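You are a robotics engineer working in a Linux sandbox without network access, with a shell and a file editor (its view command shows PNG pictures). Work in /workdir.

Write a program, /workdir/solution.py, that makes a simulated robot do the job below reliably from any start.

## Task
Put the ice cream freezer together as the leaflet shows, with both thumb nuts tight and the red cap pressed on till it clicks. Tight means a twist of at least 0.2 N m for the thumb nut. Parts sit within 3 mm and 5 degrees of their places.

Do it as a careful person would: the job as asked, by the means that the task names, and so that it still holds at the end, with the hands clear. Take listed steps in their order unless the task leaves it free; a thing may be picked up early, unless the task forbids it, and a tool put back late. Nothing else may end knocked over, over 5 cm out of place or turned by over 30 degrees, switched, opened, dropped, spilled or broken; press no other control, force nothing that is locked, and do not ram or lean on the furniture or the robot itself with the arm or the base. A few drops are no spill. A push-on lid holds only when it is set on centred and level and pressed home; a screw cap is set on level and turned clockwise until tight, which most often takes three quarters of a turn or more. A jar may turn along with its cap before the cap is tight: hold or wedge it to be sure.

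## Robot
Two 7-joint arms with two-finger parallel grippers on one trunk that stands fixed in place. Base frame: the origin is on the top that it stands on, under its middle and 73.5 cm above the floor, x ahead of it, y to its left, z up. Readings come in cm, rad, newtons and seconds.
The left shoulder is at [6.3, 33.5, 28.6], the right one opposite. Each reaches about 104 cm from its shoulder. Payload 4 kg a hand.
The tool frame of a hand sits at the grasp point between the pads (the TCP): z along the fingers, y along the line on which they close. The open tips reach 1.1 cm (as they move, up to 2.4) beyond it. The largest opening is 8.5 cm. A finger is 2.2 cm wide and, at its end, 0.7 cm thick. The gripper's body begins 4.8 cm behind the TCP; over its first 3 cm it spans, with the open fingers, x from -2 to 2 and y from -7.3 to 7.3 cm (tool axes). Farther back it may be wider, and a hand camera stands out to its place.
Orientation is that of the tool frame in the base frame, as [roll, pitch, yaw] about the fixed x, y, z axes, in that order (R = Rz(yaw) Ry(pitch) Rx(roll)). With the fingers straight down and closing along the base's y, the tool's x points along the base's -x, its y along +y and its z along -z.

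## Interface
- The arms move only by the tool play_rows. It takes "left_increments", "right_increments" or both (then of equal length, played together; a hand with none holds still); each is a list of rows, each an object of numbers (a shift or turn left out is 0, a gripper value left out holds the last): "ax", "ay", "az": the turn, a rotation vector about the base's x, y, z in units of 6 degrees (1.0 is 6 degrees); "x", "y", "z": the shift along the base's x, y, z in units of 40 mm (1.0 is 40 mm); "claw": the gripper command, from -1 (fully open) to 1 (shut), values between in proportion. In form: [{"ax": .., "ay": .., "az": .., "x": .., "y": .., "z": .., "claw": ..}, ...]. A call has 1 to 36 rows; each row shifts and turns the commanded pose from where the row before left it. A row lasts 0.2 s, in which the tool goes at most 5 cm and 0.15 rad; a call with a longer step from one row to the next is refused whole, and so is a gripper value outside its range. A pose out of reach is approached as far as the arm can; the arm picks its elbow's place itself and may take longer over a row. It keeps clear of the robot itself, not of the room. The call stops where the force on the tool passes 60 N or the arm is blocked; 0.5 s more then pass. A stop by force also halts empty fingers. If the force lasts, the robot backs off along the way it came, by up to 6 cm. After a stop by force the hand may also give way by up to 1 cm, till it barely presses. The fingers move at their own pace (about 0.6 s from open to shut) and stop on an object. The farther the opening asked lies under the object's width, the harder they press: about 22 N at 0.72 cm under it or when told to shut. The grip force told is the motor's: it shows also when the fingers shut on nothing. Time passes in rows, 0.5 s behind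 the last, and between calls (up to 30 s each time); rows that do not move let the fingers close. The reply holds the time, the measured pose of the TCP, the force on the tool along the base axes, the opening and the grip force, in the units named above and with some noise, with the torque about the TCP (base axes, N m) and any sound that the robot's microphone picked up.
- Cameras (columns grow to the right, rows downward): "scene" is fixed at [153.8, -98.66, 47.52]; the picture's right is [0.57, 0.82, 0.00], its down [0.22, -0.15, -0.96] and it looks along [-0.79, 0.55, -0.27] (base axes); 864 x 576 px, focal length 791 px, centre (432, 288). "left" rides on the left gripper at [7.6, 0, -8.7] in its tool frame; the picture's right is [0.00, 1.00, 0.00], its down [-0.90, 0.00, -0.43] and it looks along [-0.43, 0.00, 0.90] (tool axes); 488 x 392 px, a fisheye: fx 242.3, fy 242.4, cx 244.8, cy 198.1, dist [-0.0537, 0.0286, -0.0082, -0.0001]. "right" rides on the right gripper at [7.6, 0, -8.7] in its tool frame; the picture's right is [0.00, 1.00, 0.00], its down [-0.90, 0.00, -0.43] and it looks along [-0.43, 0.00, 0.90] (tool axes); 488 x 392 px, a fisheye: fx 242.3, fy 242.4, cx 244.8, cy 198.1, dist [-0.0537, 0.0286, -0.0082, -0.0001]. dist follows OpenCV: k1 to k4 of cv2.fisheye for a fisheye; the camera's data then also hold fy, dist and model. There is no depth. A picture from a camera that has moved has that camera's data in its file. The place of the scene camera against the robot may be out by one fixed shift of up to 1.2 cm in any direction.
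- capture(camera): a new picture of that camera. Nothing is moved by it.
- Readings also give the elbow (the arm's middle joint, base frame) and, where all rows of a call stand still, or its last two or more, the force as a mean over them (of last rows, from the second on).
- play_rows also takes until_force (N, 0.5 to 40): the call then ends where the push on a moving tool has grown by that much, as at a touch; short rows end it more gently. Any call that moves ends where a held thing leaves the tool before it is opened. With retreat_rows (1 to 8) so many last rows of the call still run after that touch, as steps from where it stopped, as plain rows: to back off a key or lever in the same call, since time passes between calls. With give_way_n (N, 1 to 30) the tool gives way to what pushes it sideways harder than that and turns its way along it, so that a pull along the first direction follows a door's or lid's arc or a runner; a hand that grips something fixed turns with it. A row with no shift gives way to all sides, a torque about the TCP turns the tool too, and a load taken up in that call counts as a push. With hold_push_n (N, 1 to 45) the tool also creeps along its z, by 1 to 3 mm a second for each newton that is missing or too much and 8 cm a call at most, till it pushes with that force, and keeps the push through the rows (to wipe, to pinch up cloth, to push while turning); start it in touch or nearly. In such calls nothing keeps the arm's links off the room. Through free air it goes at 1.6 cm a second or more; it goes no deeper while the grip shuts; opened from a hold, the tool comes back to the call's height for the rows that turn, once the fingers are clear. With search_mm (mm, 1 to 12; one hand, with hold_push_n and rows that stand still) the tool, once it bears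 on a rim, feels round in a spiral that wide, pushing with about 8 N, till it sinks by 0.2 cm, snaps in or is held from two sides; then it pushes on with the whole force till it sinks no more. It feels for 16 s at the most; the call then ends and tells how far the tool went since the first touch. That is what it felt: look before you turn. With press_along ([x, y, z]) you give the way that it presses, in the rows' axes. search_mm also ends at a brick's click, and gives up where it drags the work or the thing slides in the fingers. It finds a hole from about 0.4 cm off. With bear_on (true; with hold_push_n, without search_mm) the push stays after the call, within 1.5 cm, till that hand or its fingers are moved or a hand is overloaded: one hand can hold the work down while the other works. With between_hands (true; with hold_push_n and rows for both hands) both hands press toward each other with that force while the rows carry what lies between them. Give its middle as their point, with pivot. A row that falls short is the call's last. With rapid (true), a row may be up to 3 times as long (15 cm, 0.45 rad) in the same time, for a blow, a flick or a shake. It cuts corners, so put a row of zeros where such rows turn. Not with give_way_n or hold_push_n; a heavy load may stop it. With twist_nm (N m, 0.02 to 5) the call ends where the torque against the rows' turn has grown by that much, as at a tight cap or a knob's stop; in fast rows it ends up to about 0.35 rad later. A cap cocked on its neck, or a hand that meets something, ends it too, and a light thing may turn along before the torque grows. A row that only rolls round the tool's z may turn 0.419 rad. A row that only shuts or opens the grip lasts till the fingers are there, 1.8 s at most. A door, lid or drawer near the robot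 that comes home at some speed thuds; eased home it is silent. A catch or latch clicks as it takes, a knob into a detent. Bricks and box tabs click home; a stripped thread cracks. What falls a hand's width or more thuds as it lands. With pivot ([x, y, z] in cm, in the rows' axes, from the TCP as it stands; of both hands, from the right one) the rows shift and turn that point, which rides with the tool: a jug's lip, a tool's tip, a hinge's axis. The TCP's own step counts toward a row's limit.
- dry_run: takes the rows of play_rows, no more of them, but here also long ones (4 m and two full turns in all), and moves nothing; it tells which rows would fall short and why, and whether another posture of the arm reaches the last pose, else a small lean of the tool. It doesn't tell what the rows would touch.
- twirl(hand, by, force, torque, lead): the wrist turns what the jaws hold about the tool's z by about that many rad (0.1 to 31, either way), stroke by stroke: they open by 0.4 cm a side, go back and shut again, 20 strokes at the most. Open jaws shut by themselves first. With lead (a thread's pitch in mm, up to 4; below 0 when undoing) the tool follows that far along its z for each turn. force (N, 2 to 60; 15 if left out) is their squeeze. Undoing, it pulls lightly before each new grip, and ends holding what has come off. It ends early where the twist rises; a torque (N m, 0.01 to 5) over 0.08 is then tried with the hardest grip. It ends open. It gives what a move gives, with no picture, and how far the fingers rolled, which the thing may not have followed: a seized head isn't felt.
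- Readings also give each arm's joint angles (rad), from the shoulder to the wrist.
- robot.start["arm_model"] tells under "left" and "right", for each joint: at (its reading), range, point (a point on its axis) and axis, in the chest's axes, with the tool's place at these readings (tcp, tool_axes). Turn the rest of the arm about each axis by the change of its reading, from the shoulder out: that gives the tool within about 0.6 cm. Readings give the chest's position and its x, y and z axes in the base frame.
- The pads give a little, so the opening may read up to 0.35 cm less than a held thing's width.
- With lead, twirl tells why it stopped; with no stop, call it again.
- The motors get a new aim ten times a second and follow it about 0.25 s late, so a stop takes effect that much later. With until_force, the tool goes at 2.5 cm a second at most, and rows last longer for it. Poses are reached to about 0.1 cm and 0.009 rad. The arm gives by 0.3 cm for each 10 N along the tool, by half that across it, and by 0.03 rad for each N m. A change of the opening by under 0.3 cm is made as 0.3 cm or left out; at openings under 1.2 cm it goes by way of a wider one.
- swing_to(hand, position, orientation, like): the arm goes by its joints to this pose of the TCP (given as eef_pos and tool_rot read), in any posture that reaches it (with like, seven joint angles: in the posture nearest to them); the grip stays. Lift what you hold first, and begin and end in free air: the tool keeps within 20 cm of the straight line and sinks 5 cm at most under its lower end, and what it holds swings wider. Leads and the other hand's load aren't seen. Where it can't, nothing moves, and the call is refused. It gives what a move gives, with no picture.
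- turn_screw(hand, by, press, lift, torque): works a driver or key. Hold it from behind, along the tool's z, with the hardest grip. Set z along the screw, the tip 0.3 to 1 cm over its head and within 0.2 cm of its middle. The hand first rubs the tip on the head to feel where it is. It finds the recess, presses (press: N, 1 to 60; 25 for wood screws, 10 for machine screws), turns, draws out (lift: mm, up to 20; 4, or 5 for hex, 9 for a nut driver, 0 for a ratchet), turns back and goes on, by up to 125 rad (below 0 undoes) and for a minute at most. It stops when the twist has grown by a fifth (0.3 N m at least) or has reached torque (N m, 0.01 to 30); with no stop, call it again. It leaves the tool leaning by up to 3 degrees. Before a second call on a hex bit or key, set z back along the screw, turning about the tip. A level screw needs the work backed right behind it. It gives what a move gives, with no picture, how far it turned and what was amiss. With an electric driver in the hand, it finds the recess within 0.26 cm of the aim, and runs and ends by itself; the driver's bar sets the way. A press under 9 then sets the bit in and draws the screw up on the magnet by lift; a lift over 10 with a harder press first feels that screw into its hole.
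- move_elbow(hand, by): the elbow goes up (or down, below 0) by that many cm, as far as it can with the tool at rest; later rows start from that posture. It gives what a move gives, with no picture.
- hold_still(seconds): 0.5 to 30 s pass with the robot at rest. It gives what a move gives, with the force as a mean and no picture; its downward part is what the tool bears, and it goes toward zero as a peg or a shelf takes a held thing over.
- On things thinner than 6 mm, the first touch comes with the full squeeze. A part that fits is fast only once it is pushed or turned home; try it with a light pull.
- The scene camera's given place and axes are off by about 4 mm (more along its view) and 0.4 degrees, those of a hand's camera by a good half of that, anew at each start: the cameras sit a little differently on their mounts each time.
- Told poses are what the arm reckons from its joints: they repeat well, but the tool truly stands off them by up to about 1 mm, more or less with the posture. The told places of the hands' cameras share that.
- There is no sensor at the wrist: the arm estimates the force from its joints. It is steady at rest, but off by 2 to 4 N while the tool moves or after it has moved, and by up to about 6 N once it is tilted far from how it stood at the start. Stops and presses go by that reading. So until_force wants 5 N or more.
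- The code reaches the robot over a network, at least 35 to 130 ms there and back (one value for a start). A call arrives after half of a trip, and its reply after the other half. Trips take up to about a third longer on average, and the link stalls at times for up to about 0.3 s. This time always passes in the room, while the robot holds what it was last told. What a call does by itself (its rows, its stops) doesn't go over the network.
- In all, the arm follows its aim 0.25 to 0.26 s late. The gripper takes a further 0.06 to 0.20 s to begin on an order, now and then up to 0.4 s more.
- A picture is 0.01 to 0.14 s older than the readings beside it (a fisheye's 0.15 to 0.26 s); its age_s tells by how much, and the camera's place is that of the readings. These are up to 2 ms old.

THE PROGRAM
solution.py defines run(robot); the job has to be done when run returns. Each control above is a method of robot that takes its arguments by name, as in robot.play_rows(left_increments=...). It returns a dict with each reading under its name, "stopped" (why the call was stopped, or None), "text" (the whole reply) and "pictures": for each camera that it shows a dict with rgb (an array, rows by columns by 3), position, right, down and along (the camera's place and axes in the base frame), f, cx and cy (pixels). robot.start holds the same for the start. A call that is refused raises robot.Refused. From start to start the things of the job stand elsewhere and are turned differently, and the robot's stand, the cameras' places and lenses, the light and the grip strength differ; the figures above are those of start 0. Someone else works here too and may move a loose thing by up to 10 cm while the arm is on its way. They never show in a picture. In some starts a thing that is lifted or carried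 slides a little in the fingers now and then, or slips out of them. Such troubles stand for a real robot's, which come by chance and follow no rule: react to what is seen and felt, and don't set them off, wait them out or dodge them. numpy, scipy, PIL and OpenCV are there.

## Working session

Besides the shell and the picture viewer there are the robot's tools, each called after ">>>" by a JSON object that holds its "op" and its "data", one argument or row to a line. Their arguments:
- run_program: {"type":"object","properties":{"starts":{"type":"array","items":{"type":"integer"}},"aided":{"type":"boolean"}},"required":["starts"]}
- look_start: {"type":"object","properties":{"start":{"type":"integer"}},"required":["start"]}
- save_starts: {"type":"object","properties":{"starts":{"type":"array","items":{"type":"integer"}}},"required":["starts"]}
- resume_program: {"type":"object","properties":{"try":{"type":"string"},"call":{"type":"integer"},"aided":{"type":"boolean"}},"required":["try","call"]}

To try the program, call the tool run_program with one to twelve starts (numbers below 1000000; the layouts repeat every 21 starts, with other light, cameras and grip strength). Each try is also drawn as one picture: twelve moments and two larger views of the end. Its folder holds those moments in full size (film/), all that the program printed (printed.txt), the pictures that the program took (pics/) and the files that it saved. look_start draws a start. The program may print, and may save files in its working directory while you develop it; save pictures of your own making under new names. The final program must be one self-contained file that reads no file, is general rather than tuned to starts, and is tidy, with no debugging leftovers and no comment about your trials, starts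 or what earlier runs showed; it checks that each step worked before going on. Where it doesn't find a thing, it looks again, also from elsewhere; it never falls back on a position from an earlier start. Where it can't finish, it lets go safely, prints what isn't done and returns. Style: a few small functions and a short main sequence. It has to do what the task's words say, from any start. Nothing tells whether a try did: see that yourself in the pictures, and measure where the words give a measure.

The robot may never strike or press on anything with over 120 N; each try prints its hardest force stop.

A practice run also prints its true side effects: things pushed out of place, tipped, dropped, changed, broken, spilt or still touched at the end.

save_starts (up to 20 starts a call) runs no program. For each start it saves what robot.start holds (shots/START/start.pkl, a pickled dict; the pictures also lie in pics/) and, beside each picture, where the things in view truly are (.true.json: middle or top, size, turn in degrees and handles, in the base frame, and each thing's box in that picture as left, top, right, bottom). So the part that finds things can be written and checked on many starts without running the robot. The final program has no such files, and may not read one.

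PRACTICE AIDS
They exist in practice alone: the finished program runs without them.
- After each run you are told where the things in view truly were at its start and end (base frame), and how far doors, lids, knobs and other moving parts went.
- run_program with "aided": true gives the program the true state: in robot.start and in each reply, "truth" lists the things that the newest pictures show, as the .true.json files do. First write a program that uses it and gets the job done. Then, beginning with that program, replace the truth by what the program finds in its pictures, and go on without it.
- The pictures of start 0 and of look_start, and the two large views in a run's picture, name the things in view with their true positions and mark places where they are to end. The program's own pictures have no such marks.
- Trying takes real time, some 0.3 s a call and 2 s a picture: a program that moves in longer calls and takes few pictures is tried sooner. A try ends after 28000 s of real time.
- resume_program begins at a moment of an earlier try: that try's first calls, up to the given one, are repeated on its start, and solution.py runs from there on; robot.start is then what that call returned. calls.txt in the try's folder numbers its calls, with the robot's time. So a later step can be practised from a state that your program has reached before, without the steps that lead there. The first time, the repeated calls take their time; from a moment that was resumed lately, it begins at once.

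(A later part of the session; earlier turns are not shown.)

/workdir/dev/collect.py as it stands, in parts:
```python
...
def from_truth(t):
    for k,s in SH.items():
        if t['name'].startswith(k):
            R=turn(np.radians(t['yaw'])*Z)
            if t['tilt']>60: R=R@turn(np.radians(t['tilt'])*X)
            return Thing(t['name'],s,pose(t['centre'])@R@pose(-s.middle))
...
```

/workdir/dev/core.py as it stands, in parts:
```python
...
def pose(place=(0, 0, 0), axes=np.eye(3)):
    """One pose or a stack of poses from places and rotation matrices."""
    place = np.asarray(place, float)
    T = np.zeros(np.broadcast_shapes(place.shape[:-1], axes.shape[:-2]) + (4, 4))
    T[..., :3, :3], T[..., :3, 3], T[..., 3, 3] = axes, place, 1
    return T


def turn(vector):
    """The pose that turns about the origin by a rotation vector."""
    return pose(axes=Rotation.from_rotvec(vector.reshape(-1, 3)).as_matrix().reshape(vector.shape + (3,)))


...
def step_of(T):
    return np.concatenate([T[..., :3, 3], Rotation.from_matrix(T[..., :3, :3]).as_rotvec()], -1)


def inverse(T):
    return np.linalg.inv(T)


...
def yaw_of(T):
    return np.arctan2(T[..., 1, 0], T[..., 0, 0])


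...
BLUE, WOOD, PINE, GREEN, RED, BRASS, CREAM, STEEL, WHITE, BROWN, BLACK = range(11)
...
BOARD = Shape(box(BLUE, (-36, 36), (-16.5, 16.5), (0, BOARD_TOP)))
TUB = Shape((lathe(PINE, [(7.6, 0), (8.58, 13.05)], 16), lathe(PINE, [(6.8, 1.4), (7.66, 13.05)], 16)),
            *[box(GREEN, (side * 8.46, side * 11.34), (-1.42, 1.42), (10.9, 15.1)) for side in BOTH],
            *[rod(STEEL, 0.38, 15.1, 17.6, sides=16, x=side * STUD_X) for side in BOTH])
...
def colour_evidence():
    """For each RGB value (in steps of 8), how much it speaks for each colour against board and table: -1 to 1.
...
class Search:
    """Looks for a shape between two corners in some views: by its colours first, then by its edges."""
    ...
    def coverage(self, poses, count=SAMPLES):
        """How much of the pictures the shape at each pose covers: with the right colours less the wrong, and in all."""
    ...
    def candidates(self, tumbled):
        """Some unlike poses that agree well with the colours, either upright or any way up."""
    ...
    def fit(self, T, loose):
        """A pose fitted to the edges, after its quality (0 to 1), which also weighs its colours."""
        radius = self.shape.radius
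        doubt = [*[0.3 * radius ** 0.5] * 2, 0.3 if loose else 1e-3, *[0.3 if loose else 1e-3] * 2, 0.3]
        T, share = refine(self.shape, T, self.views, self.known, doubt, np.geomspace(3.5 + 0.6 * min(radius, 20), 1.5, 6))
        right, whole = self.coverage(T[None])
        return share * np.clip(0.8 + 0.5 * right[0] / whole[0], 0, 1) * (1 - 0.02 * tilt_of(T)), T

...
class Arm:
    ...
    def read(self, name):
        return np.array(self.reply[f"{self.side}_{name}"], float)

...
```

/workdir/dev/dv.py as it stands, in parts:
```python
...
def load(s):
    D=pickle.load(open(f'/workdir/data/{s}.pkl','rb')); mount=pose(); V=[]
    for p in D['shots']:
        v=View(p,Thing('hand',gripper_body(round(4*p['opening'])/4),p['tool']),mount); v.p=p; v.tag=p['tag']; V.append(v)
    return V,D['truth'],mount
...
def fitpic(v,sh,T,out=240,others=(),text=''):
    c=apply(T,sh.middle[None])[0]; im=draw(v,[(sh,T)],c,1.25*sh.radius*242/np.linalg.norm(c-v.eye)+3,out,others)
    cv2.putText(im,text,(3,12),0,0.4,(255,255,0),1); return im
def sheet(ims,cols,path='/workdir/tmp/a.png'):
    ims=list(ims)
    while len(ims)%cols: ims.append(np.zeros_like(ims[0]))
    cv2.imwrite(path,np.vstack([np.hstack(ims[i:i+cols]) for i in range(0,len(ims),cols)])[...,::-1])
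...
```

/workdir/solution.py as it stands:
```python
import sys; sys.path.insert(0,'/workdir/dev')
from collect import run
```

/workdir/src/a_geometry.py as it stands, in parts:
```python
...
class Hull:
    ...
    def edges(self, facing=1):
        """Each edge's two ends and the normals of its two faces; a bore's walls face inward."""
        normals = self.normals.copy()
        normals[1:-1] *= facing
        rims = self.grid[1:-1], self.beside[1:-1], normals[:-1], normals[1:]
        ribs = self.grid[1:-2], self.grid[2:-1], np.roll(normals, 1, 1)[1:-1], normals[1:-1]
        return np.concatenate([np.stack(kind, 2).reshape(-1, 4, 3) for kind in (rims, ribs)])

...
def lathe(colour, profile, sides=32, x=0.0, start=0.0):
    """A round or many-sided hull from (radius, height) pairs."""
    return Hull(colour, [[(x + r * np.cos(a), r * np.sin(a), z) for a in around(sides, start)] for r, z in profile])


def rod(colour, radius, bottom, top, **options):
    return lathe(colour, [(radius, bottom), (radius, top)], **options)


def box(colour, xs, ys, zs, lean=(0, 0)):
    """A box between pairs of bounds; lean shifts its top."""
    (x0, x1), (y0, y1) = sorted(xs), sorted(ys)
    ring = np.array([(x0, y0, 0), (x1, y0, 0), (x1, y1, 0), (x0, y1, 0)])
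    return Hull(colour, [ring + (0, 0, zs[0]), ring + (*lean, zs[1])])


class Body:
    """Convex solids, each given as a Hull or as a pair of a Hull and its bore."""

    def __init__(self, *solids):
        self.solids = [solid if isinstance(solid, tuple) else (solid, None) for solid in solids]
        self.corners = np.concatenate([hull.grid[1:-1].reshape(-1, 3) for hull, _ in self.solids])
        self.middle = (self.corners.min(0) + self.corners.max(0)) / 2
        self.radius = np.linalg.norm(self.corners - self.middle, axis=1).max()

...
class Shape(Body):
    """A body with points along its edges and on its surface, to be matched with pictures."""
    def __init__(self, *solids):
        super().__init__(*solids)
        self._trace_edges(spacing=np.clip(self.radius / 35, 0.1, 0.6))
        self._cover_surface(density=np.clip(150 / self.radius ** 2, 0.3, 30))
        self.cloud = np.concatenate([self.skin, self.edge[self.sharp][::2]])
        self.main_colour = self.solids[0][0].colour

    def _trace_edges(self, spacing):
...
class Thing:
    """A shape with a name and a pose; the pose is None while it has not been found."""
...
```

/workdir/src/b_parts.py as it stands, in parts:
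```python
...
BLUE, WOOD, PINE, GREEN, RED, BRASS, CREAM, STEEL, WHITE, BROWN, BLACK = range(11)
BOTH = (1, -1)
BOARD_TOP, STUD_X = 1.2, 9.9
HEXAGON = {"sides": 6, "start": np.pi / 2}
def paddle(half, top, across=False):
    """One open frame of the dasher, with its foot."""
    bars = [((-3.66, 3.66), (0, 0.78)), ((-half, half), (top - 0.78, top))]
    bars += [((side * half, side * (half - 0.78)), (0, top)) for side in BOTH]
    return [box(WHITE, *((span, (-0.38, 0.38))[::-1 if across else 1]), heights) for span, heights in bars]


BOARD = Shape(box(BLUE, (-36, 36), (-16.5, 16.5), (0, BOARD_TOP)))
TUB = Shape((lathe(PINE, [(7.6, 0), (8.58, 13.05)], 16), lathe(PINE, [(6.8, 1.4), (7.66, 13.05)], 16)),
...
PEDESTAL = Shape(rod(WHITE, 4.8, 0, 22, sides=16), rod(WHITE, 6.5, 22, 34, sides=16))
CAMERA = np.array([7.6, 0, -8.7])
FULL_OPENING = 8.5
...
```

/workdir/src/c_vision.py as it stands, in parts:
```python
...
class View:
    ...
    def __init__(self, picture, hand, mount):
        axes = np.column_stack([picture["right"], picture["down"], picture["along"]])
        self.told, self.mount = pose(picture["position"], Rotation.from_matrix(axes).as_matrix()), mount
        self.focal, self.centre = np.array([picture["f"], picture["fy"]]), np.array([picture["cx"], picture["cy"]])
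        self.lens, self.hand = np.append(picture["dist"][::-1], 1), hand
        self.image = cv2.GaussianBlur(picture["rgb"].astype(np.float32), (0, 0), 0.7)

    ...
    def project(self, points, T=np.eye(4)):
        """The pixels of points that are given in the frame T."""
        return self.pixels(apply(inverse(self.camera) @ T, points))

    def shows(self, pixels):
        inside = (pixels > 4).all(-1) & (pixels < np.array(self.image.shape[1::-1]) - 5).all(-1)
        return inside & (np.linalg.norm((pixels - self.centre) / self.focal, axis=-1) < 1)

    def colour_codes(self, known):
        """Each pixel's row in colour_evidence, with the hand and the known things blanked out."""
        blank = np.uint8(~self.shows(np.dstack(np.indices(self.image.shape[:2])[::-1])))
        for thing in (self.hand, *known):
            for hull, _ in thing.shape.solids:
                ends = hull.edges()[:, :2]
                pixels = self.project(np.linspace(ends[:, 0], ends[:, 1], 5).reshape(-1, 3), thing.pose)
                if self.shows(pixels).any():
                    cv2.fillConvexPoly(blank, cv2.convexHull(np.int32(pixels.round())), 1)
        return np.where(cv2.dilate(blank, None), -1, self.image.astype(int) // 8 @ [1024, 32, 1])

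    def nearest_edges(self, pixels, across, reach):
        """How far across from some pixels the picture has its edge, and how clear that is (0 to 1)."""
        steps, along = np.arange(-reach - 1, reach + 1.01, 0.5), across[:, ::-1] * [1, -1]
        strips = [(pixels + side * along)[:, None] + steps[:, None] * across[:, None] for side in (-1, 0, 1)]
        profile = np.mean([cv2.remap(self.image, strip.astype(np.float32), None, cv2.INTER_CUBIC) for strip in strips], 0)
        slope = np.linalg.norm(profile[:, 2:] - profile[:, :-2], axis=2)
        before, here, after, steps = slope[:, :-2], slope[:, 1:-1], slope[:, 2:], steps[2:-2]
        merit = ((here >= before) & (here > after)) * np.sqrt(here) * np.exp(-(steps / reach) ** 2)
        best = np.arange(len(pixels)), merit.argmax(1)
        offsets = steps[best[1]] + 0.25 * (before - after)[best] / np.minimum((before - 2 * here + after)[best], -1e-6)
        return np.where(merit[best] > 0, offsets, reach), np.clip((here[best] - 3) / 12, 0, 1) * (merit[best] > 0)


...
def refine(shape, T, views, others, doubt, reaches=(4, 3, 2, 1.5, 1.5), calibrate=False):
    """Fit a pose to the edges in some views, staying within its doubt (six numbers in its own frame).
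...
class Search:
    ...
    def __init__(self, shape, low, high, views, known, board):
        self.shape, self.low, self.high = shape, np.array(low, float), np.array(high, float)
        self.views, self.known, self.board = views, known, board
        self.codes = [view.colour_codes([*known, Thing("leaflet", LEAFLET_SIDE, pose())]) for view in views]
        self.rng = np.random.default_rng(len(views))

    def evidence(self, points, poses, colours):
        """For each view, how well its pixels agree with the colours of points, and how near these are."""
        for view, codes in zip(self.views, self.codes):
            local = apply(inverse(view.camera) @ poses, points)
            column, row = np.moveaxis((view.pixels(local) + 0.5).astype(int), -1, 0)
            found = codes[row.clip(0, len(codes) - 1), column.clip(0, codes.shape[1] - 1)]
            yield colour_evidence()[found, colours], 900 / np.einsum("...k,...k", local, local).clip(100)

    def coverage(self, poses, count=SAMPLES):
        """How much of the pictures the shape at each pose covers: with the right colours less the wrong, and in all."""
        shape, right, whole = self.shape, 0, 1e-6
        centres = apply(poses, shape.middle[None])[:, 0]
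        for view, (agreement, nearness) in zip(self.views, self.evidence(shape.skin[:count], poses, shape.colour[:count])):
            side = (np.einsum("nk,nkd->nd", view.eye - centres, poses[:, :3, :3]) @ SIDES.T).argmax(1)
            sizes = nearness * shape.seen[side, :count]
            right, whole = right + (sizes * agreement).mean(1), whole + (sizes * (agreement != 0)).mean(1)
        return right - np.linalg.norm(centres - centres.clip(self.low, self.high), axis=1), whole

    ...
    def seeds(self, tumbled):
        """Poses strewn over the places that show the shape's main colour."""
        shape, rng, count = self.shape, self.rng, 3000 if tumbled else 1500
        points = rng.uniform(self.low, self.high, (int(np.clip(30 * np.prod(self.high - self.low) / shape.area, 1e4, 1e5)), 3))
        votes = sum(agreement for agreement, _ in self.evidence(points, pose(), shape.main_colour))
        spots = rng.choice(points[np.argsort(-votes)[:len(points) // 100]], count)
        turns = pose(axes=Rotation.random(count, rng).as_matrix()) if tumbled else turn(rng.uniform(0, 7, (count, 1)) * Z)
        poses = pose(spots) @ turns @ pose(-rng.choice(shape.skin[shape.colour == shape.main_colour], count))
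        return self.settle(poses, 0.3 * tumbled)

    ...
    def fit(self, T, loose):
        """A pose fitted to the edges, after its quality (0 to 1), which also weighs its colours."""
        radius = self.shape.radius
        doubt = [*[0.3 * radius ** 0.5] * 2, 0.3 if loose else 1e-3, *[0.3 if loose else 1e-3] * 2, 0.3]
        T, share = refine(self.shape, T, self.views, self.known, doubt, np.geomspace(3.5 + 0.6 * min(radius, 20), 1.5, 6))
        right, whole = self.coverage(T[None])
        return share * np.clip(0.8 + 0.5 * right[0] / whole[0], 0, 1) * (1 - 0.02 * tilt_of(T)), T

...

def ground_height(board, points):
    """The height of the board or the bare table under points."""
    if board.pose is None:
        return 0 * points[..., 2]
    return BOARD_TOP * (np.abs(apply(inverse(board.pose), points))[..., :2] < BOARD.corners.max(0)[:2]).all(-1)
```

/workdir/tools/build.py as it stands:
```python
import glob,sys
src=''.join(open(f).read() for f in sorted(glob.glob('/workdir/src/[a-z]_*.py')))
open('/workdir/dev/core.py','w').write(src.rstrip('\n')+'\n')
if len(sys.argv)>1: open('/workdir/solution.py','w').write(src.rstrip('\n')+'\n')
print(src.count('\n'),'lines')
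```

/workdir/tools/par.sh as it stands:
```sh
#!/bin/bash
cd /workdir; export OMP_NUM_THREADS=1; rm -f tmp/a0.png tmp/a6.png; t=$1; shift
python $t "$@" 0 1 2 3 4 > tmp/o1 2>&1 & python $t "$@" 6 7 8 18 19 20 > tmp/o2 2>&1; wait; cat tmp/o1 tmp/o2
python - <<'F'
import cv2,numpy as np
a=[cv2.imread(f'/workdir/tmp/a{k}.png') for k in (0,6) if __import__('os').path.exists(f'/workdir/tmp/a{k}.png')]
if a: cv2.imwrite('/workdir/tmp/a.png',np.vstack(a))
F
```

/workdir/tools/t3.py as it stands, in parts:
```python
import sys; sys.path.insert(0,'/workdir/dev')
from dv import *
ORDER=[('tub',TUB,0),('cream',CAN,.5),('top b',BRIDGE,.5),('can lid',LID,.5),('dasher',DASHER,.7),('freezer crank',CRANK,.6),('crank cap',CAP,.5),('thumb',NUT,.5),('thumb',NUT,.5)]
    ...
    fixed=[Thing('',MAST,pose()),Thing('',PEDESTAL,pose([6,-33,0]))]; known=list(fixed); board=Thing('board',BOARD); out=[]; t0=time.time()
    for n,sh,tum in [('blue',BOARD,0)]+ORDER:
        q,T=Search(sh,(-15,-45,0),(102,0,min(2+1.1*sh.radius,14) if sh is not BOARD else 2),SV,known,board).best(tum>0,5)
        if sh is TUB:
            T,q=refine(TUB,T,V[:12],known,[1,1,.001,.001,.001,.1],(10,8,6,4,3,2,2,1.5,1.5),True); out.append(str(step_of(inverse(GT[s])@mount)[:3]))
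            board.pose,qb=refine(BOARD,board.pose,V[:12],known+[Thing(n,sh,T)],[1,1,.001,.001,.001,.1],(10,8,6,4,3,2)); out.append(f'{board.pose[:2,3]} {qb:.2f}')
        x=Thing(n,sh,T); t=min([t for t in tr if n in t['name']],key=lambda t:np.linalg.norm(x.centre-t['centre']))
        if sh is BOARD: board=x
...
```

```bash
cd /workdir; cat > tools/t5.py <<'E'
import sys; sys.path.insert(0,'/workdir/dev')
from dv import *
ims=[]
for s in (0,2,19):
    V,tr,mount=load(s); SV=V[:8]; th=[(t,from_truth(t)) for t in tr]; th=[(t,x) for t,x in th if x]
    board=[x for t,x in th if x.shape is BOARD][0]; tub=[x for t,x in th if x.shape is TUB][0]
    S=Search(TUB,(-15,-45,0),(102,0,14),SV,[],board); C=S.candidates(False); print(s,tub.pose[:3,3],np.degrees(yaw_of(tub.pose)),S.coverage(tub.pose[None]),S.fit(tub.pose,False)[0])
    for T in C:
        q,U=S.fit(T,False); print('  ',T[:3,3],np.degrees(yaw_of(T)).round(),S.coverage(T[None])[0],'->',U[:3,3],np.degrees(yaw_of(U)).round(),round(q,2))
    q,T=S.fit(C[0],False)
    for v,codes in list(zip(SV,S.codes))[2:5]:
        ims.append(fitpic(v,TUB,T,260)); ev=colour_evidence()[codes,PINE]; keep=v.p['rgb']; v.p['rgb']=np.repeat(np.uint8(127.5+127.5*ev)[...,None],3,2); ims.append(fitpic(v,TUB,C[0],260)); v.p['rgb']=keep
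sheet(ims,6)
E
python tools/t5.py
```

```text
0 [ 51.  -17.    1.2] 0.0 (array([-0.01]), array([0.56])) 0.38535117733800117
   [ 51.18 -15.22   1.2 ] -171.0 [0.13] -> [ 50.99 -15.56   1.2 ] -171.0 0.24
   [ 51.24 -12.88   1.2 ] 161.0 [0.09] -> [ 51.22 -13.01   1.2 ] 161.0 0.17
   [ 51.34 -14.22   1.2 ] 163.0 [0.1] -> [ 51.31 -14.29   1.2 ] 163.0 0.19
   [ 51.79 -15.1    1.2 ] -167.0 [0.11] -> [ 51.66 -15.27   1.2 ] -168.0 0.18
2 [ 50.  -15.7   1.2] 0.0 (array([0.05]), array([0.53])) 0.43138725099942266
   [ 50.14 -13.36   1.2 ] 164.0 [0.18] -> [ 50.23 -13.46   1.2 ] 165.0 0.15
   [ 50.17 -13.65   1.2 ] 163.0 [0.16] -> [ 50.13 -13.79   1.2 ] 164.0 0.16
   [ 50.18 -13.11   1.2 ] 162.0 [0.16] -> [ 50.27 -13.21   1.2 ] 163.0 0.14
   [ 50.14 -13.47   1.2 ] 161.0 [0.17] -> [ 50.16 -13.62   1.2 ] 162.0 0.14
19 [ 45.1 -15.8   1.2] -92.99999999999999 (array([-0.04]), array([0.52])) 0.2400213962406969
   [ 46.56 -13.03   1.2 ] 163.0 [0.09] -> [ 46.53 -13.03   1.2 ] 163.0 0.14
   [ 44.17 -11.53   1.2 ] -177.0 [0.08] -> [ 44.21 -11.56   1.2 ] -175.0 0.12
   [ 47.07 -11.66   1.2 ] 156.0 [0.09] -> [ 47.06 -11.69   1.2 ] 156.0 0.13
   [ 45.26 -11.69   1.2 ] -172.0 [0.07] -> [ 45.37 -11.75   1.2 ] -172.0 0.13
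```

View /workdir/tmp/a.png

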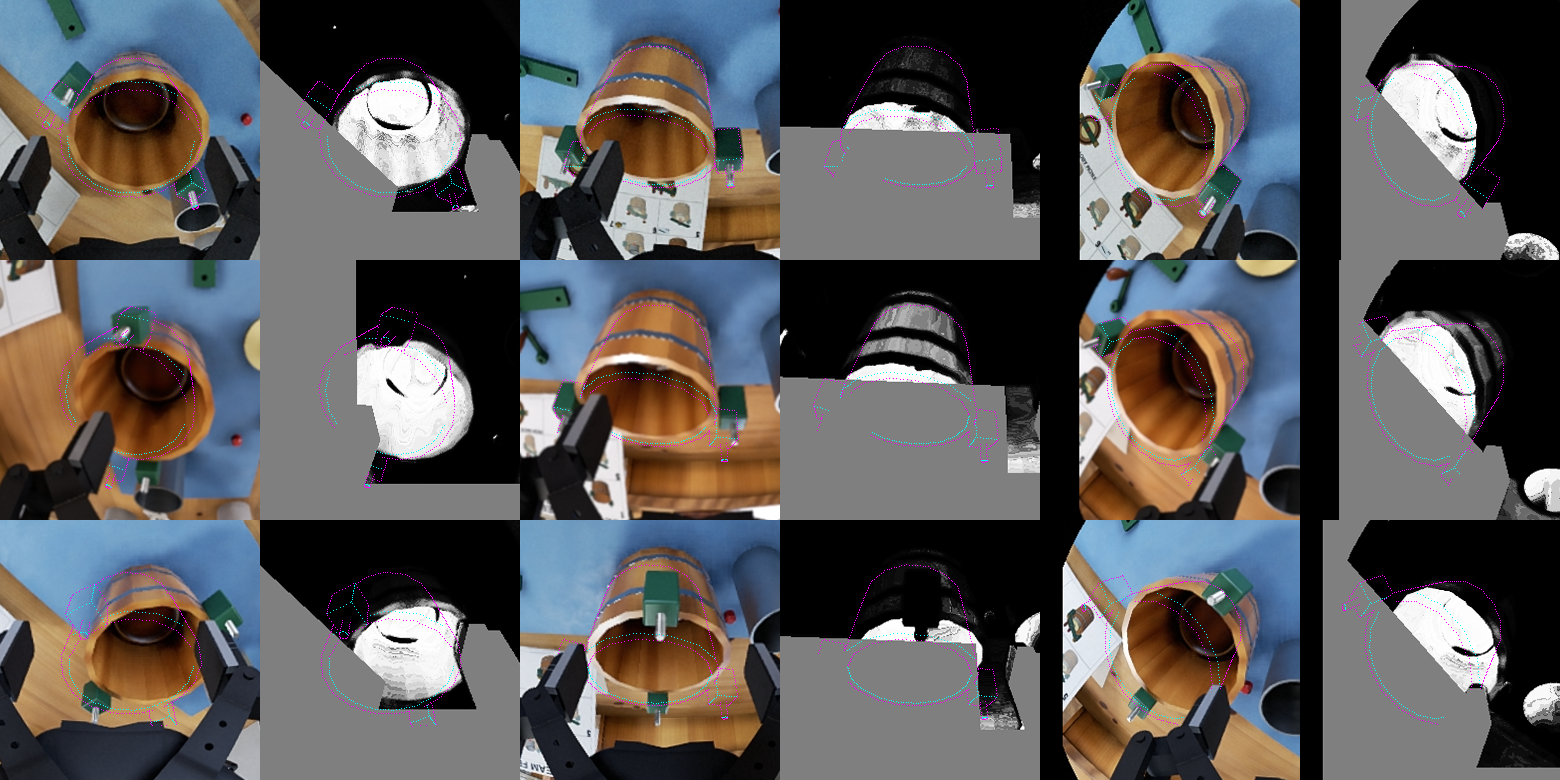

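```bash
cd /workdir; python - <<'E'
p='src/a_geometry.py'; s=open(p).read()
s=s.replace('''    def __init__(self, *solids):
        super().__init__(*solids)
        self._trace_edges''','''    def __init__(self, main_colour, *solids):
        super().__init__(*solids)
        self.main_colour = main_colour
        self._trace_edges''').replace("        self.main_colour = self.solids[0][0].colour\n","")
open(p,'w').write(s)
p='src/b_parts.py'; s=open(p).read()
i=s.index('BOARD = Shape'); j=s.index('CAMERA =')
s=s[:i]+'''BOARD = Shape(BLUE, box(BLUE, (-36, 36), (-16.5, 16.5), (0, BOARD_TOP)))
TUB = Shape(PINE, (lathe(WOOD, [(7.6, 0), (8.58, 13.05)], 16), lathe(PINE, [(6.8, 1.4), (7.66, 13.05)], 16)),
            *[box(GREEN, (side * 8.46, side * 11.34), (-1.42, 1.42), (10.9, 15.1)) for side in BOTH],
            *[rod(STEEL, 0.38, 15.1, 17.6, sides=16, x=side * STUD_X) for side in BOTH])
CAN = Shape(STEEL, (rod(STEEL, 4.32, 0, 12.2), rod(BLACK, 3.97, 0.4, 12.2)))
DASHER = Shape(WHITE, *paddle(3.66, 9.13), *paddle(2.39, 6.9, across=True), rod(STEEL, 0.53, 0, 15.6, sides=16),
               rod(STEEL, 0.49, 15.6, 17.25, **HEXAGON), rod(STEEL, 0.34, 17.25, 18.2, sides=16))
LID = Shape(CREAM, (rod(CREAM, 4.77, 0, 1.09), rod(CREAM, 4.4, 0, 0.8)),
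            (rod(CREAM, 1.37, 1.09, 2.3), rod(BLACK, 0.57, 1.09, 2.3)))
BRIDGE = Shape(GREEN, (rod(GREEN, 1.52, 0.93, 2.2), rod(BLACK, 0.59, 0.93, 2.2)),
               *[(box(GREEN, (0, side * 11.3), (-1.6, 1.6), (0, 0.93)), rod(BLACK, 0.5, 0, 0.93, x=side * STUD_X))
                 for side in BOTH])
NUT = Shape(BRASS, *[(rod(BRASS, radius, *heights), rod(BLACK, 0.37, *heights))
                     for radius, heights in ((0.85, (0, 0.45)), (1.33, (0.45, 1.5)))])
CRANK = Shape(GREEN, (rod(GREEN, 1.26, 0, 1.74, **HEXAGON), rod(BLACK, 0.5, 0, 1.74, **HEXAGON)),
              box(GREEN, (1.0, 6.96), (-0.61, 0.61), (0, 0.7)),
              lathe(BROWN, [(0.54, 0.7), (0.9, 2.8), (1.1, 4.2), (1.03, 5.1), (0.7, 5.7)], 24, x=6.1))
CAP = Shape(RED, (lathe(RED, [(0.98, 0), (0.98, 1.37), (0.59, 1.8)]), rod(RED, 0.38, 0, 1.0)))

LEAFLET_SIDE = Body(box(WHITE, (35, 115), (-1, 45), (0, 28), lean=(0, 10)))
MAST = Shape(BLACK, box(BLACK, (-11, 8), (-4.5, 4.5), (0, 12)), box(BLACK, (-2.5, 2), (-2, 2), (10, 70), lean=(-11, 0)))
PEDESTAL = Shape(WHITE, rod(WHITE, 4.8, 0, 22, sides=16), rod(WHITE, 6.5, 22, 34, sides=16))
'''+s[j:]
open(p,'w').write(s)
p='src/c_vision.py'; s=open(p).read()
i=s.index('    def colour_codes'); j=s.index('    def nearest_edges')
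s=s[:i]+'''    def silhouette(self, things):
        mask = np.zeros(self.image.shape[:2], np.uint8)
        for thing in things:
            for hull, _ in thing.shape.solids:
                ends = hull.edges()[:, :2]
                pixels = self.project(np.linspace(ends[:, 0], ends[:, 1], 5).reshape(-1, 3), thing.pose)
                if self.shows(pixels).any():
                    cv2.fillConvexPoly(mask, cv2.convexHull(np.int32(pixels.round())), 1)
        return cv2.dilate(mask, None) > 0

    def colour_codes(self, known):
        """Each pixel's row in colour_evidence, with the hand, the known things and the leaflet's paper blanked out."""
        codes = self.image.astype(int) // 8 @ [1024, 32, 1]
        paper = self.silhouette([Thing("leaflet", LEAFLET_SIDE, pose())]) & (colour_evidence()[codes, WHITE] > -0.5)
        unseen = ~self.shows(np.dstack(np.indices(codes.shape)[::-1])) | self.silhouette([self.hand, *known])
        return np.where(paper | unseen, -1, codes)

'''+s[j:]
s=s.replace('view.colour_codes([*known, Thing("leaflet", LEAFLET_SIDE, pose())])','view.colour_codes(known)')
open(p,'w').write(s)
E
python tools/build.py; tools/par.sh tools/t3.py
```

```text
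796 lines
0 blue 0.36 | [ 0.03  0.05 -0.09] | [ 51.01 -20.93] 0.67 | tub 0.81 | cream 0.68 | top b 0.82 | n lid 0.82 | asher 0.64 | crank 0.73 | k cap 0.79 | thumb 0.79 | thumb 0.75 24s
1 blue 0.55 | [ 0.    0.07 -0.07] | [ 48.16 -20.56] 0.52 | tub 0.78 | cream 0.68 | top b 0.78 | n lid 0.82 | asher 0.60 | crank 0.77 | k cap 0.80 | thumb 0.76 | thumb 0.76 23s
2 blue 0.43 | [ 0.05  0.11 -0.14] | [ 50.08 -19.66] 0.65 | tub 0.72 | cream 0.60 | top b 0.67 | n lid 0.74 | asher 0.51 | crank 0.21 !!27.3,103 | k cap 0.69 | thumb 0.71 | thumb 0.56 24s
3 blue 0.53 | [ 0.    0.01 -0.03] | [ 51.01 -21.11] 0.69 | tub 0.73 | cream 0.56 | top b 0.69 | n lid 0.77 | asher 0.55 | crank 0.68 | k cap 0.65 | thumb 0.72 | thumb 0.71 23s
4 blue 0.35 !!5.2,0 | [ 0.02  0.07 -0.08] | [ 58.23 -18.56] 0.46 | tub 0.79 | cream 0.81 | top b 0.76 | n lid 0.85 | asher 0.64 | crank 0.49 !!84.7,53 | k cap 0.82 | thumb 0.79 | thumb 0.69 24s
6 blue 0.16 !!1.5,0 | [ 0.02  0.04 -0.06] | [ 51.31 -21.41] 0.18 | tub 0.74 | cream 0.48 | top b 0.73 | n lid 0.78 | asher 0.55 | crank 0.29 !!83.7,8 | k cap 0.74 | thumb 0.75 | thumb 0.44 !!0.4,89 25s
7 blue 0.39 | [ 0.01  0.02 -0.03] | [ 49.05 -21.11] 0.66 | tub 0.73 | cream 0.56 | top b 0.70 | n lid 0.76 | asher 0.57 | crank 0.23 !!51.5,25 | k cap 0.72 | thumb 0.74 | thumb 0.67 24s
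8 blue 0.17 | [ 0.04  0.06 -0.1 ] | [ 52.89 -21.57] 0.21 | tub 0.77 | cream 0.69 | top b 0.81 | n lid 0.79 | asher 0.62 | crank 0.76 | k cap 0.82 | thumb 0.74 | thumb 0.70 23s
18 blue 0.46 | [ 0.01  0.06 -0.08] | [ 51.75 -20.17] 0.65 | tub 0.81 | cream 0.71 | top b 0.80 | n lid 0.85 | asher 0.68 | crank 0.82 | k cap 0.86 | thumb 0.74 | thumb 0.74 22s
19 blue 0.28 | [ 0.01  0.06 -0.09] | [ 49.52 -20.82] 0.64 | tub 0.81 | cream 0.63 | top b 0.81 | n lid 0.86 | asher 0.25 !!8.1,-101 | crank 0.26 !!91.7,61 | k cap 0.76 | thumb 0.76 | thumb 0.76 24s
20 blue 0.33 !!2.3,0 | [ 0.02  0.07 -0.07] | [ 53.57 -19.96] 0.48 | tub 0.81 | cream 0.61 | top b 0.76 | n lid 0.86 | asher 0.62 | crank 0.67 | k cap 0.82 | thumb 0.76 | thumb 0.74 24s
```

View /workdir/tmp/a.png

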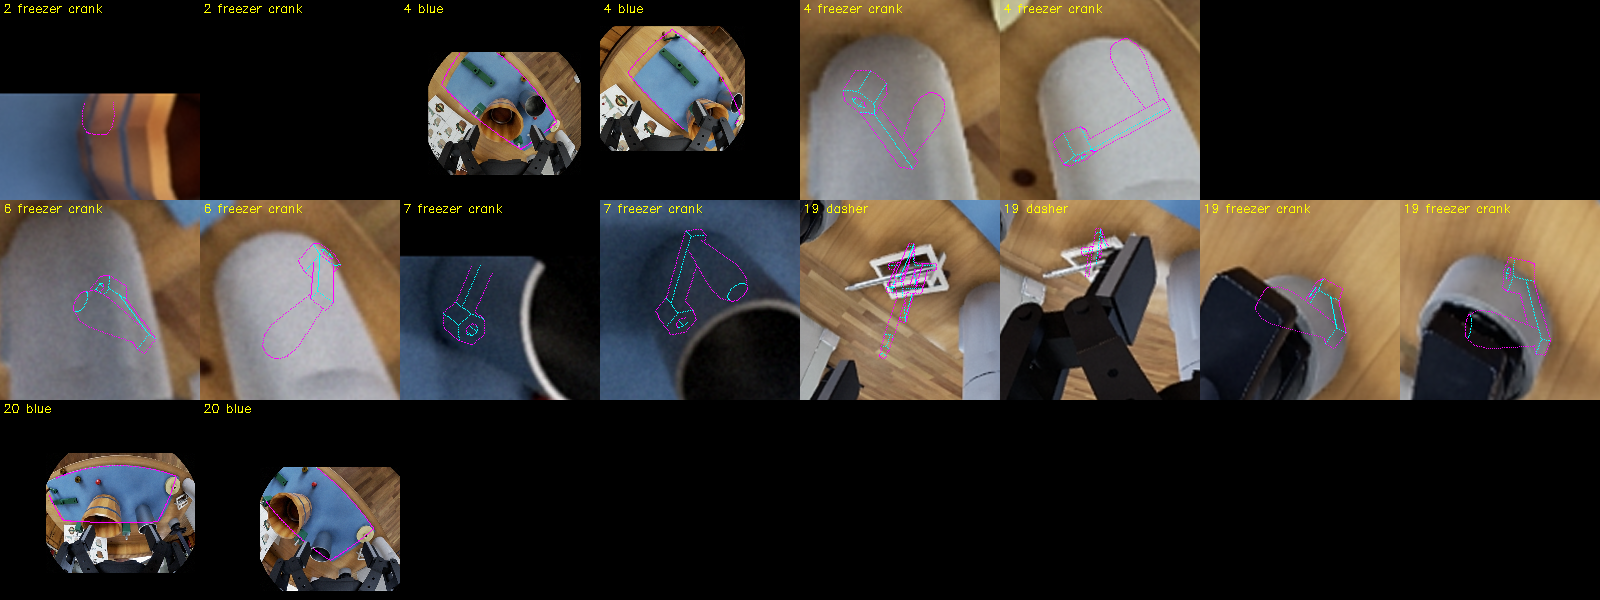

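```bash
cd /workdir; python - <<'E'
p='src/c_vision.py'; s=open(p).read()
s=s.replace("right, whole = right + (sizes * agreement).mean(1), whole + (sizes * (agreement != 0)).mean(1)","right = right + (sizes * np.maximum(agreement, 0.4 * agreement)).mean(1)\n            whole = whole + (sizes * (agreement != 0)).mean(1)")
s=s.replace("np.clip(0.8 + 0.5 * right[0] / whole[0], 0, 1)","np.clip(0.5 + right[0] / whole[0], 0, 1)")
s=s.replace('''        votes = sum(agreement for agreement, _ in self.evidence(points, pose(), shape.main_colour))
        spots = rng.choice(points[np.argsort(-votes)[:len(points) // 100]], count)
''','''        odds = self.votes(points).clip(0.03, 3) ** 4
        spots = rng.choice(points, count, p=odds / odds.sum())
''')
s=s.replace('''    def coverage(self''','''    def votes(self, points):
        """How many views show the shape's main colour at points, less those that do not."""
        return sum(agreement for agreement, _ in self.evidence(points, pose(), self.shape.main_colour))

    def coverage(self''')
s=s.replace('''def ground_height''','''def find_board(views, known):
    """The pose of the board, from the largest blue patch as seen from above, and how well it fits."""
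    (left, near, _), (right, far, _) = TABLE
    grid = np.mgrid[near:far:0.5, left:right:0.5, BOARD_TOP:2][::-1][[1, 2, 0]].transpose(1, 2, 3, 0)[:, :, 0]
    blue = cv2.morphologyEx(np.uint8(Search(BOARD, *TABLE, views, known, None).votes(grid) > 0.5), cv2.MORPH_OPEN, np.ones((5, 5)))
    centre, size, angle = cv2.minAreaRect(np.float32(grid[blue > 0, :2]))
    T = pose([*centre, 0]) @ turn(np.radians(angle + 90 * (size[0] < size[1])) * Z)
    return refine(BOARD, T, views, known, [1, 1, 1e-3, 1e-3, 1e-3, 0.1], np.geomspace(14, 2, 8))


def ground_height''')
s=s.replace('''    (left, near, _), (right, far, _) = TABLE
    grid = np.mgrid[near:far:0.5, left:right:0.5, BOARD_TOP:2][::-1][[1, 2, 0]].transpose(1, 2, 3, 0)[:, :, 0]
''','''    grid = np.dstack(np.meshgrid(*(np.arange(low, high, 0.5) for low, high in TABLE.T[:2]), BOARD_TOP))
''').replace("from the largest blue patch as seen from above","from its blue as seen from above")
open(p,'w').write(s)
p='src/b_parts.py'; s=open(p).read()
s=s.replace("LEAFLET_SIDE =","TABLE = np.array([(-15, -45, 0), (102, 2, 0)])\nLEAFLET_SIDE =")
open(p,'w').write(s)
p='tools/t3.py'; s=open(p).read()
s=s.replace("    for n,sh,tum in [('blue',BOARD,0)]+ORDER:","    board.pose,q=find_board(SV,known); tb=[t for t in tr if 'blue' in t['name']][0]; out.append(f\"{board.centre[:2]-tb['centre'][:2]} {q:.2f} {tb['yaw']}\")\n    for n,sh,tum in ORDER:")
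s=s.replace("; out.append(str(step_of(inverse(GT[s])@mount)[:3]))","")
i=s.index("            board.pose,qb="); j=s.index("        x=Thing(n,sh,T)")
s=s[:i]+"            board.pose,qb=find_board(V[:12],known+[Thing(n,sh,T)]); out.append(f\"{board.centre[:2]-tb['centre'][:2]} {qb:.2f}\")\n"+s[j:]
open(p,'w').write(s)
E
python tools/build.py; tools/par.sh tools/t3.py
```

```text
811 lines
0 [-0.    0.08] 0.38 0.0 | [0.01 0.07] 0.66 | tub 0.81 | cream 0.65 | top b 0.82 | n lid 0.82 | asher 0.64 | crank 0.73 | k cap 0.77 | thumb 0.79 | thumb 0.74 29s
1 [-0.3  -0.13] 0.57 0.0 | [ 0.07 -0.09] 0.62 | tub 0.78 | cream 0.68 | top b 0.78 | n lid 0.82 | asher 0.60 | crank 0.77 | k cap 0.80 | thumb 0.77 | thumb 0.76 29s
2 [ 0.27 -0.18] 0.44 0.0 | [0.07 0.04] 0.65 | tub 0.72 | cream 0.60 | top b 0.67 | n lid 0.74 | asher 0.55 | crank 0.66 | k cap 0.70 | thumb 0.70 | thumb 0.60 29s
3 [-0.29 -0.16] 0.58 0.0 | [ 0.01 -0.11] 0.72 | tub 0.73 | cream 0.56 | top b 0.69 | n lid 0.77 | asher 0.56 | crank 0.68 | k cap 0.64 | thumb 0.72 | thumb 0.73 27s
4 [ 0.28 -0.07] 0.50 1.0 | [ 0.22 -0.03] 0.64 | tub 0.79 | cream 0.81 | top b 0.76 | n lid 0.85 | asher 0.64 | crank 0.76 | k cap 0.82 | thumb 0.79 | thumb 0.69 25s
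6 [0.03 0.06] 0.60 -2.0 | [0.05 0.11] 0.72 | tub 0.74 | cream 0.53 | top b 0.73 | n lid 0.78 | asher 0.56 | crank 0.53 | k cap 0.77 | thumb 0.76 | thumb 0.51 30s
7 [ 0.06 -0.13] 0.39 -2.0 | [-0.03 -0.11] 0.66 | tub 0.73 | cream 0.56 | top b 0.70 | n lid 0.71 | asher 0.57 | crank 0.64 | k cap 0.72 | thumb 0.74 | thumb 0.67 29s
8 [-0.2  -0.03] 0.51 0.0 | [0.05 0.01] 0.62 | tub 0.77 | cream 0.70 | top b 0.81 | n lid 0.68 | asher 0.62 | crank 0.76 | k cap 0.82 | thumb 0.75 | thumb 0.72 28s
18 [0.09 0.06] 0.45 0.0 | [0.1  0.03] 0.65 | tub 0.81 | cream 0.69 | top b 0.80 | n lid 0.85 | asher 0.68 | crank 0.83 | k cap 0.85 | thumb 0.74 | thumb 0.75 26s
19 [-0.01  0.1 ] 0.20 -1.0 | [0.12 0.08] 0.65 | tub 0.81 | cream 0.57 | top b 0.81 | n lid 0.86 | asher 0.60 | crank 0.82 | k cap 0.77 | thumb 0.77 | thumb 0.75 25s
20 [0.13 0.  ] 0.44 -1.0 | [-0.02  0.06] 0.69 | tub 0.81 | cream 0.58 | top b 0.76 | n lid 0.86 | asher 0.60 | crank 0.68 | k cap 0.82 | thumb 0.75 | thumb 0.74 28s
```

```bash
cd /workdir; python tools/build.py; sed -n '/^class Search/,$p' src/c_vision.py; ls runs | tail -8; grep -n "def " dev/lib0.py
```

```text
811 lines
class Search:
    """Looks for a shape between two corners in some views: by its colours first, then by its edges."""

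    def __init__(self, shape, low, high, views, known, board):
        self.shape, self.low, self.high = shape, np.array(low, float), np.array(high, float)
        self.views, self.known, self.board = views, known, board
        self.codes = [view.colour_codes(known) for view in views]
        self.rng = np.random.default_rng(len(views))

    def evidence(self, points, poses, colours):
        """For each view, how well its pixels agree with the colours of points, and how near these are."""
        for view, codes in zip(self.views, self.codes):
            local = apply(inverse(view.camera) @ poses, points)
            column, row = np.moveaxis((view.pixels(local) + 0.5).astype(int), -1, 0)
            found = codes[row.clip(0, len(codes) - 1), column.clip(0, codes.shape[1] - 1)]
            yield colour_evidence()[found, colours], 900 / np.einsum("...k,...k", local, local).clip(100)

    def votes(self, points):
        """How many views show the shape's main colour at points, less those that do not."""
        return sum(agreement for agreement, _ in self.evidence(points, pose(), self.shape.main_colour))

    def coverage(self, poses, count=SAMPLES):
        """How much of the pictures the shape at each pose covers: with the right colours less the wrong, and in all."""
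        shape, right, whole = self.shape, 0, 1e-6
        centres = apply(poses, shape.middle[None])[:, 0]
        for view, (agreement, nearness) in zip(self.views, self.evidence(shape.skin[:count], poses, shape.colour[:count])):
            side = (np.einsum("nk,nkd->nd", view.eye - centres, poses[:, :3, :3]) @ SIDES.T).argmax(1)
            sizes = nearness * shape.seen[side, :count]
            right = right + (sizes * np.maximum(agreement, 0.4 * agreement)).mean(1)
            whole = whole + (sizes * (agreement != 0)).mean(1)
        return right - np.linalg.norm(centres - centres.clip(self.low, self.high), axis=1), whole

    def settle(self, poses, aloft):
        """The poses, set down on the board or the table; a share of them may stay aloft."""
        corners = apply(poses, self.shape.corners[::1 + len(self.shape.corners) // 70])
        lift = (ground_height(self.board, corners) - corners[..., 2]).max(-1)
        return pose(np.where(self.rng.random(lift.shape) < aloft, lift.clip(0), lift)[..., None] * Z) @ poses

    def seeds(self, tumbled):
        """Poses strewn over the places that show the shape's main colour."""
        shape, rng, count = self.shape, self.rng, 3000 if tumbled else 1500
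        points = rng.uniform(self.low, self.high, (int(np.clip(30 * np.prod(self.high - self.low) / shape.area, 1e4, 1e5)), 3))
        odds = self.votes(points).clip(0.03, 3) ** 4
        spots = rng.choice(points, count, p=odds / odds.sum())
        turns = pose(axes=Rotation.random(count, rng).as_matrix()) if tumbled else turn(rng.uniform(0, 7, (count, 1)) * Z)
        poses = pose(spots) @ turns @ pose(-rng.choice(shape.skin[shape.colour == shape.main_colour], count))
        return self.settle(poses, 0.3 * tumbled)

    def shaken(self, poses, scale, tumbled):
        """Each pose changed at random about the shape's middle."""
        shape, size = self.shape, poses.shape[:-2] + (6,)
        steps = self.rng.normal(size=size) * self.rng.random(size) ** 2 * scale * [*[shape.radius ** 0.7] * 3, tumbled, tumbled, 1]
        return self.settle(poses @ pose(shape.middle) @ nudge(steps) @ pose(-shape.middle), 0.4 * tumbled)

    def improve(self, poses, scale, tumbled):
        """For each pose, the best of some random changes to it, and its merit."""
        changed = self.shaken(np.repeat(poses[:, None], 24, 1), scale, tumbled)
        changed[:, 0] = poses
        merits = self.coverage(changed.reshape(-1, 4, 4))[0].reshape(-1, 24)
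        return changed[np.arange(len(poses)), merits.argmax(1)], merits.max(1)

    def candidates(self, tumbled):
        """Some unlike poses that agree well with the colours, either upright or any way up."""
        poses = self.seeds(tumbled)
        merits = self.coverage(poses, SAMPLES // 3)[0]
        for keep, scale in zip((60, 60, 40, 30, 24, 24, 24, 20, 20, 20), np.geomspace(0.9, 0.12, 10)):
            poses, merits = self.improve(poses[np.argsort(-merits)[:keep]], scale, tumbled)
        poses = poses[np.argsort(-merits)[:20 if tumbled else 10]]
        return poses[spread_out(apply(poses, self.shape.radius * np.array([0 * Z, Z])).reshape(-1, 6), 6)[:6 if tumbled else 4]]

    def fit(self, T, loose):
        """A pose fitted to the edges, after its quality (0 to 1), which also weighs its colours."""
        radius = self.shape.radius
        doubt = [*[0.3 * radius ** 0.5] * 2, 0.3 if loose else 1e-3, *[0.3 if loose else 1e-3] * 2, 0.3]
        T, share = refine(self.shape, T, self.views, self.known, doubt, np.geomspace(3.5 + 0.6 * min(radius, 20), 1.5, 6))
        right, whole = self.coverage(T[None])
        return share * np.clip(0.5 + right[0] / whole[0], 0, 1) * (1 - 0.02 * tilt_of(T)), T

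    def best(self, loose, patience):
        """The likeliest pose after its quality; a poor one is shaken and fitted again. What is loose may lie any way up."""
        shape, poses = self.shape, self.candidates(False)
        if loose:
            tumbled = self.candidates(True)
            poses = np.concatenate([poses, tumbled, tumbled @ pose(shape.middle) @ turn(np.pi * X) @ pose(-shape.middle)])
        fits = [self.fit(T, loose) for T in poses]
        for _ in range(patience):
            fits.sort(key=lambda fit: -fit[0])
            if fits[0][0] < 0.56:
                fits.append(self.fit(self.shaken(fits[int(4 * self.rng.random() ** 2)][1], 3 / shape.radius ** 0.85, loose), loose))
        return max(fits, key=lambda fit: fit[0])


def find_board(views, known):
    """The pose of the board, from its blue as seen from above, and how well it fits."""
    grid = np.dstack(np.meshgrid(*(np.arange(low, high, 0.5) for low, high in TABLE.T[:2]), BOARD_TOP))
    blue = cv2.morphologyEx(np.uint8(Search(BOARD, *TABLE, views, known, None).votes(grid) > 0.5), cv2.MORPH_OPEN, np.ones((5, 5)))
    centre, size, angle = cv2.minAreaRect(np.float32(grid[blue > 0, :2]))
    T = pose([*centre, 0]) @ turn(np.radians(angle + 90 * (size[0] < size[1])) * Z)
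    return refine(BOARD, T, views, known, [1, 1, 1e-3, 1e-3, 1e-3, 0.1], np.geomspace(14, 2, 8))


def ground_height(board, points):
    """The height of the board or the bare table under points."""
    if board.pose is None:
        return 0 * points[..., 2]
    return BOARD_TOP * (np.abs(apply(inverse(board.pose), points))[..., :2] < BOARD.corners.max(0)[:2]).all(-1)


029_start18
029_start19
029_start20
029_start4
029_start5
029_start6
029_start7
029_start8
4:def rv(v): return Rot.from_rotvec(v).as_matrix()
5:def vr(R): return Rot.from_matrix(R).as_rotvec()
6:def unit(v): v=np.asarray(v,float); return v/np.linalg.norm(v)
8:def down(yaw=0): return rv([0,0,yaw])@DOWN
9:def frame(z,x):
12:def view(target,dist,R):
16:    def __init__(s,robot):
18:    def up(s,r):
20:    def pose(s,h):
22:    def q(s,h): return np.array(s.st[h+'_joint angles'])
23:    def rows(s,dp,dr,step=4.0,turn=0.13,claw=None):
30:    def play(s,h,rows,**kw):
38:    def go(s,h,p,R=None,step=4.0,turn=0.13,claw=None,**kw):
44:    def grip(s,h,w):
47:    def swing(s,h,p,R,like=None):
53:    def snap(s,c,tag=''):
58:    def save(s,name='shots.pkl'): pickle.dump(s.shots,open(name,'wb'))
59:    def truth(s,name): return [t for t in s.r.start['truth'] if name in t['name']]
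62:    def __init__(s,start,h):
68:    def fk(s,q):
75:    def ik(s,p,R,q,margin=0.05,iters=80):
90:def solve(b,h,p,R):
101:def travel(b,h,p,R,step=4.5,turn=0.14,claw=None,**kw):
121:def cam_pose(target,dist,azim,elev):
129:def say(b,r,h='right'):
132:def look(b,c,tag):
134:def tell(b,*names):
138:def now(b,name,i=0):
141:def still(b,h,n,**kw):
```

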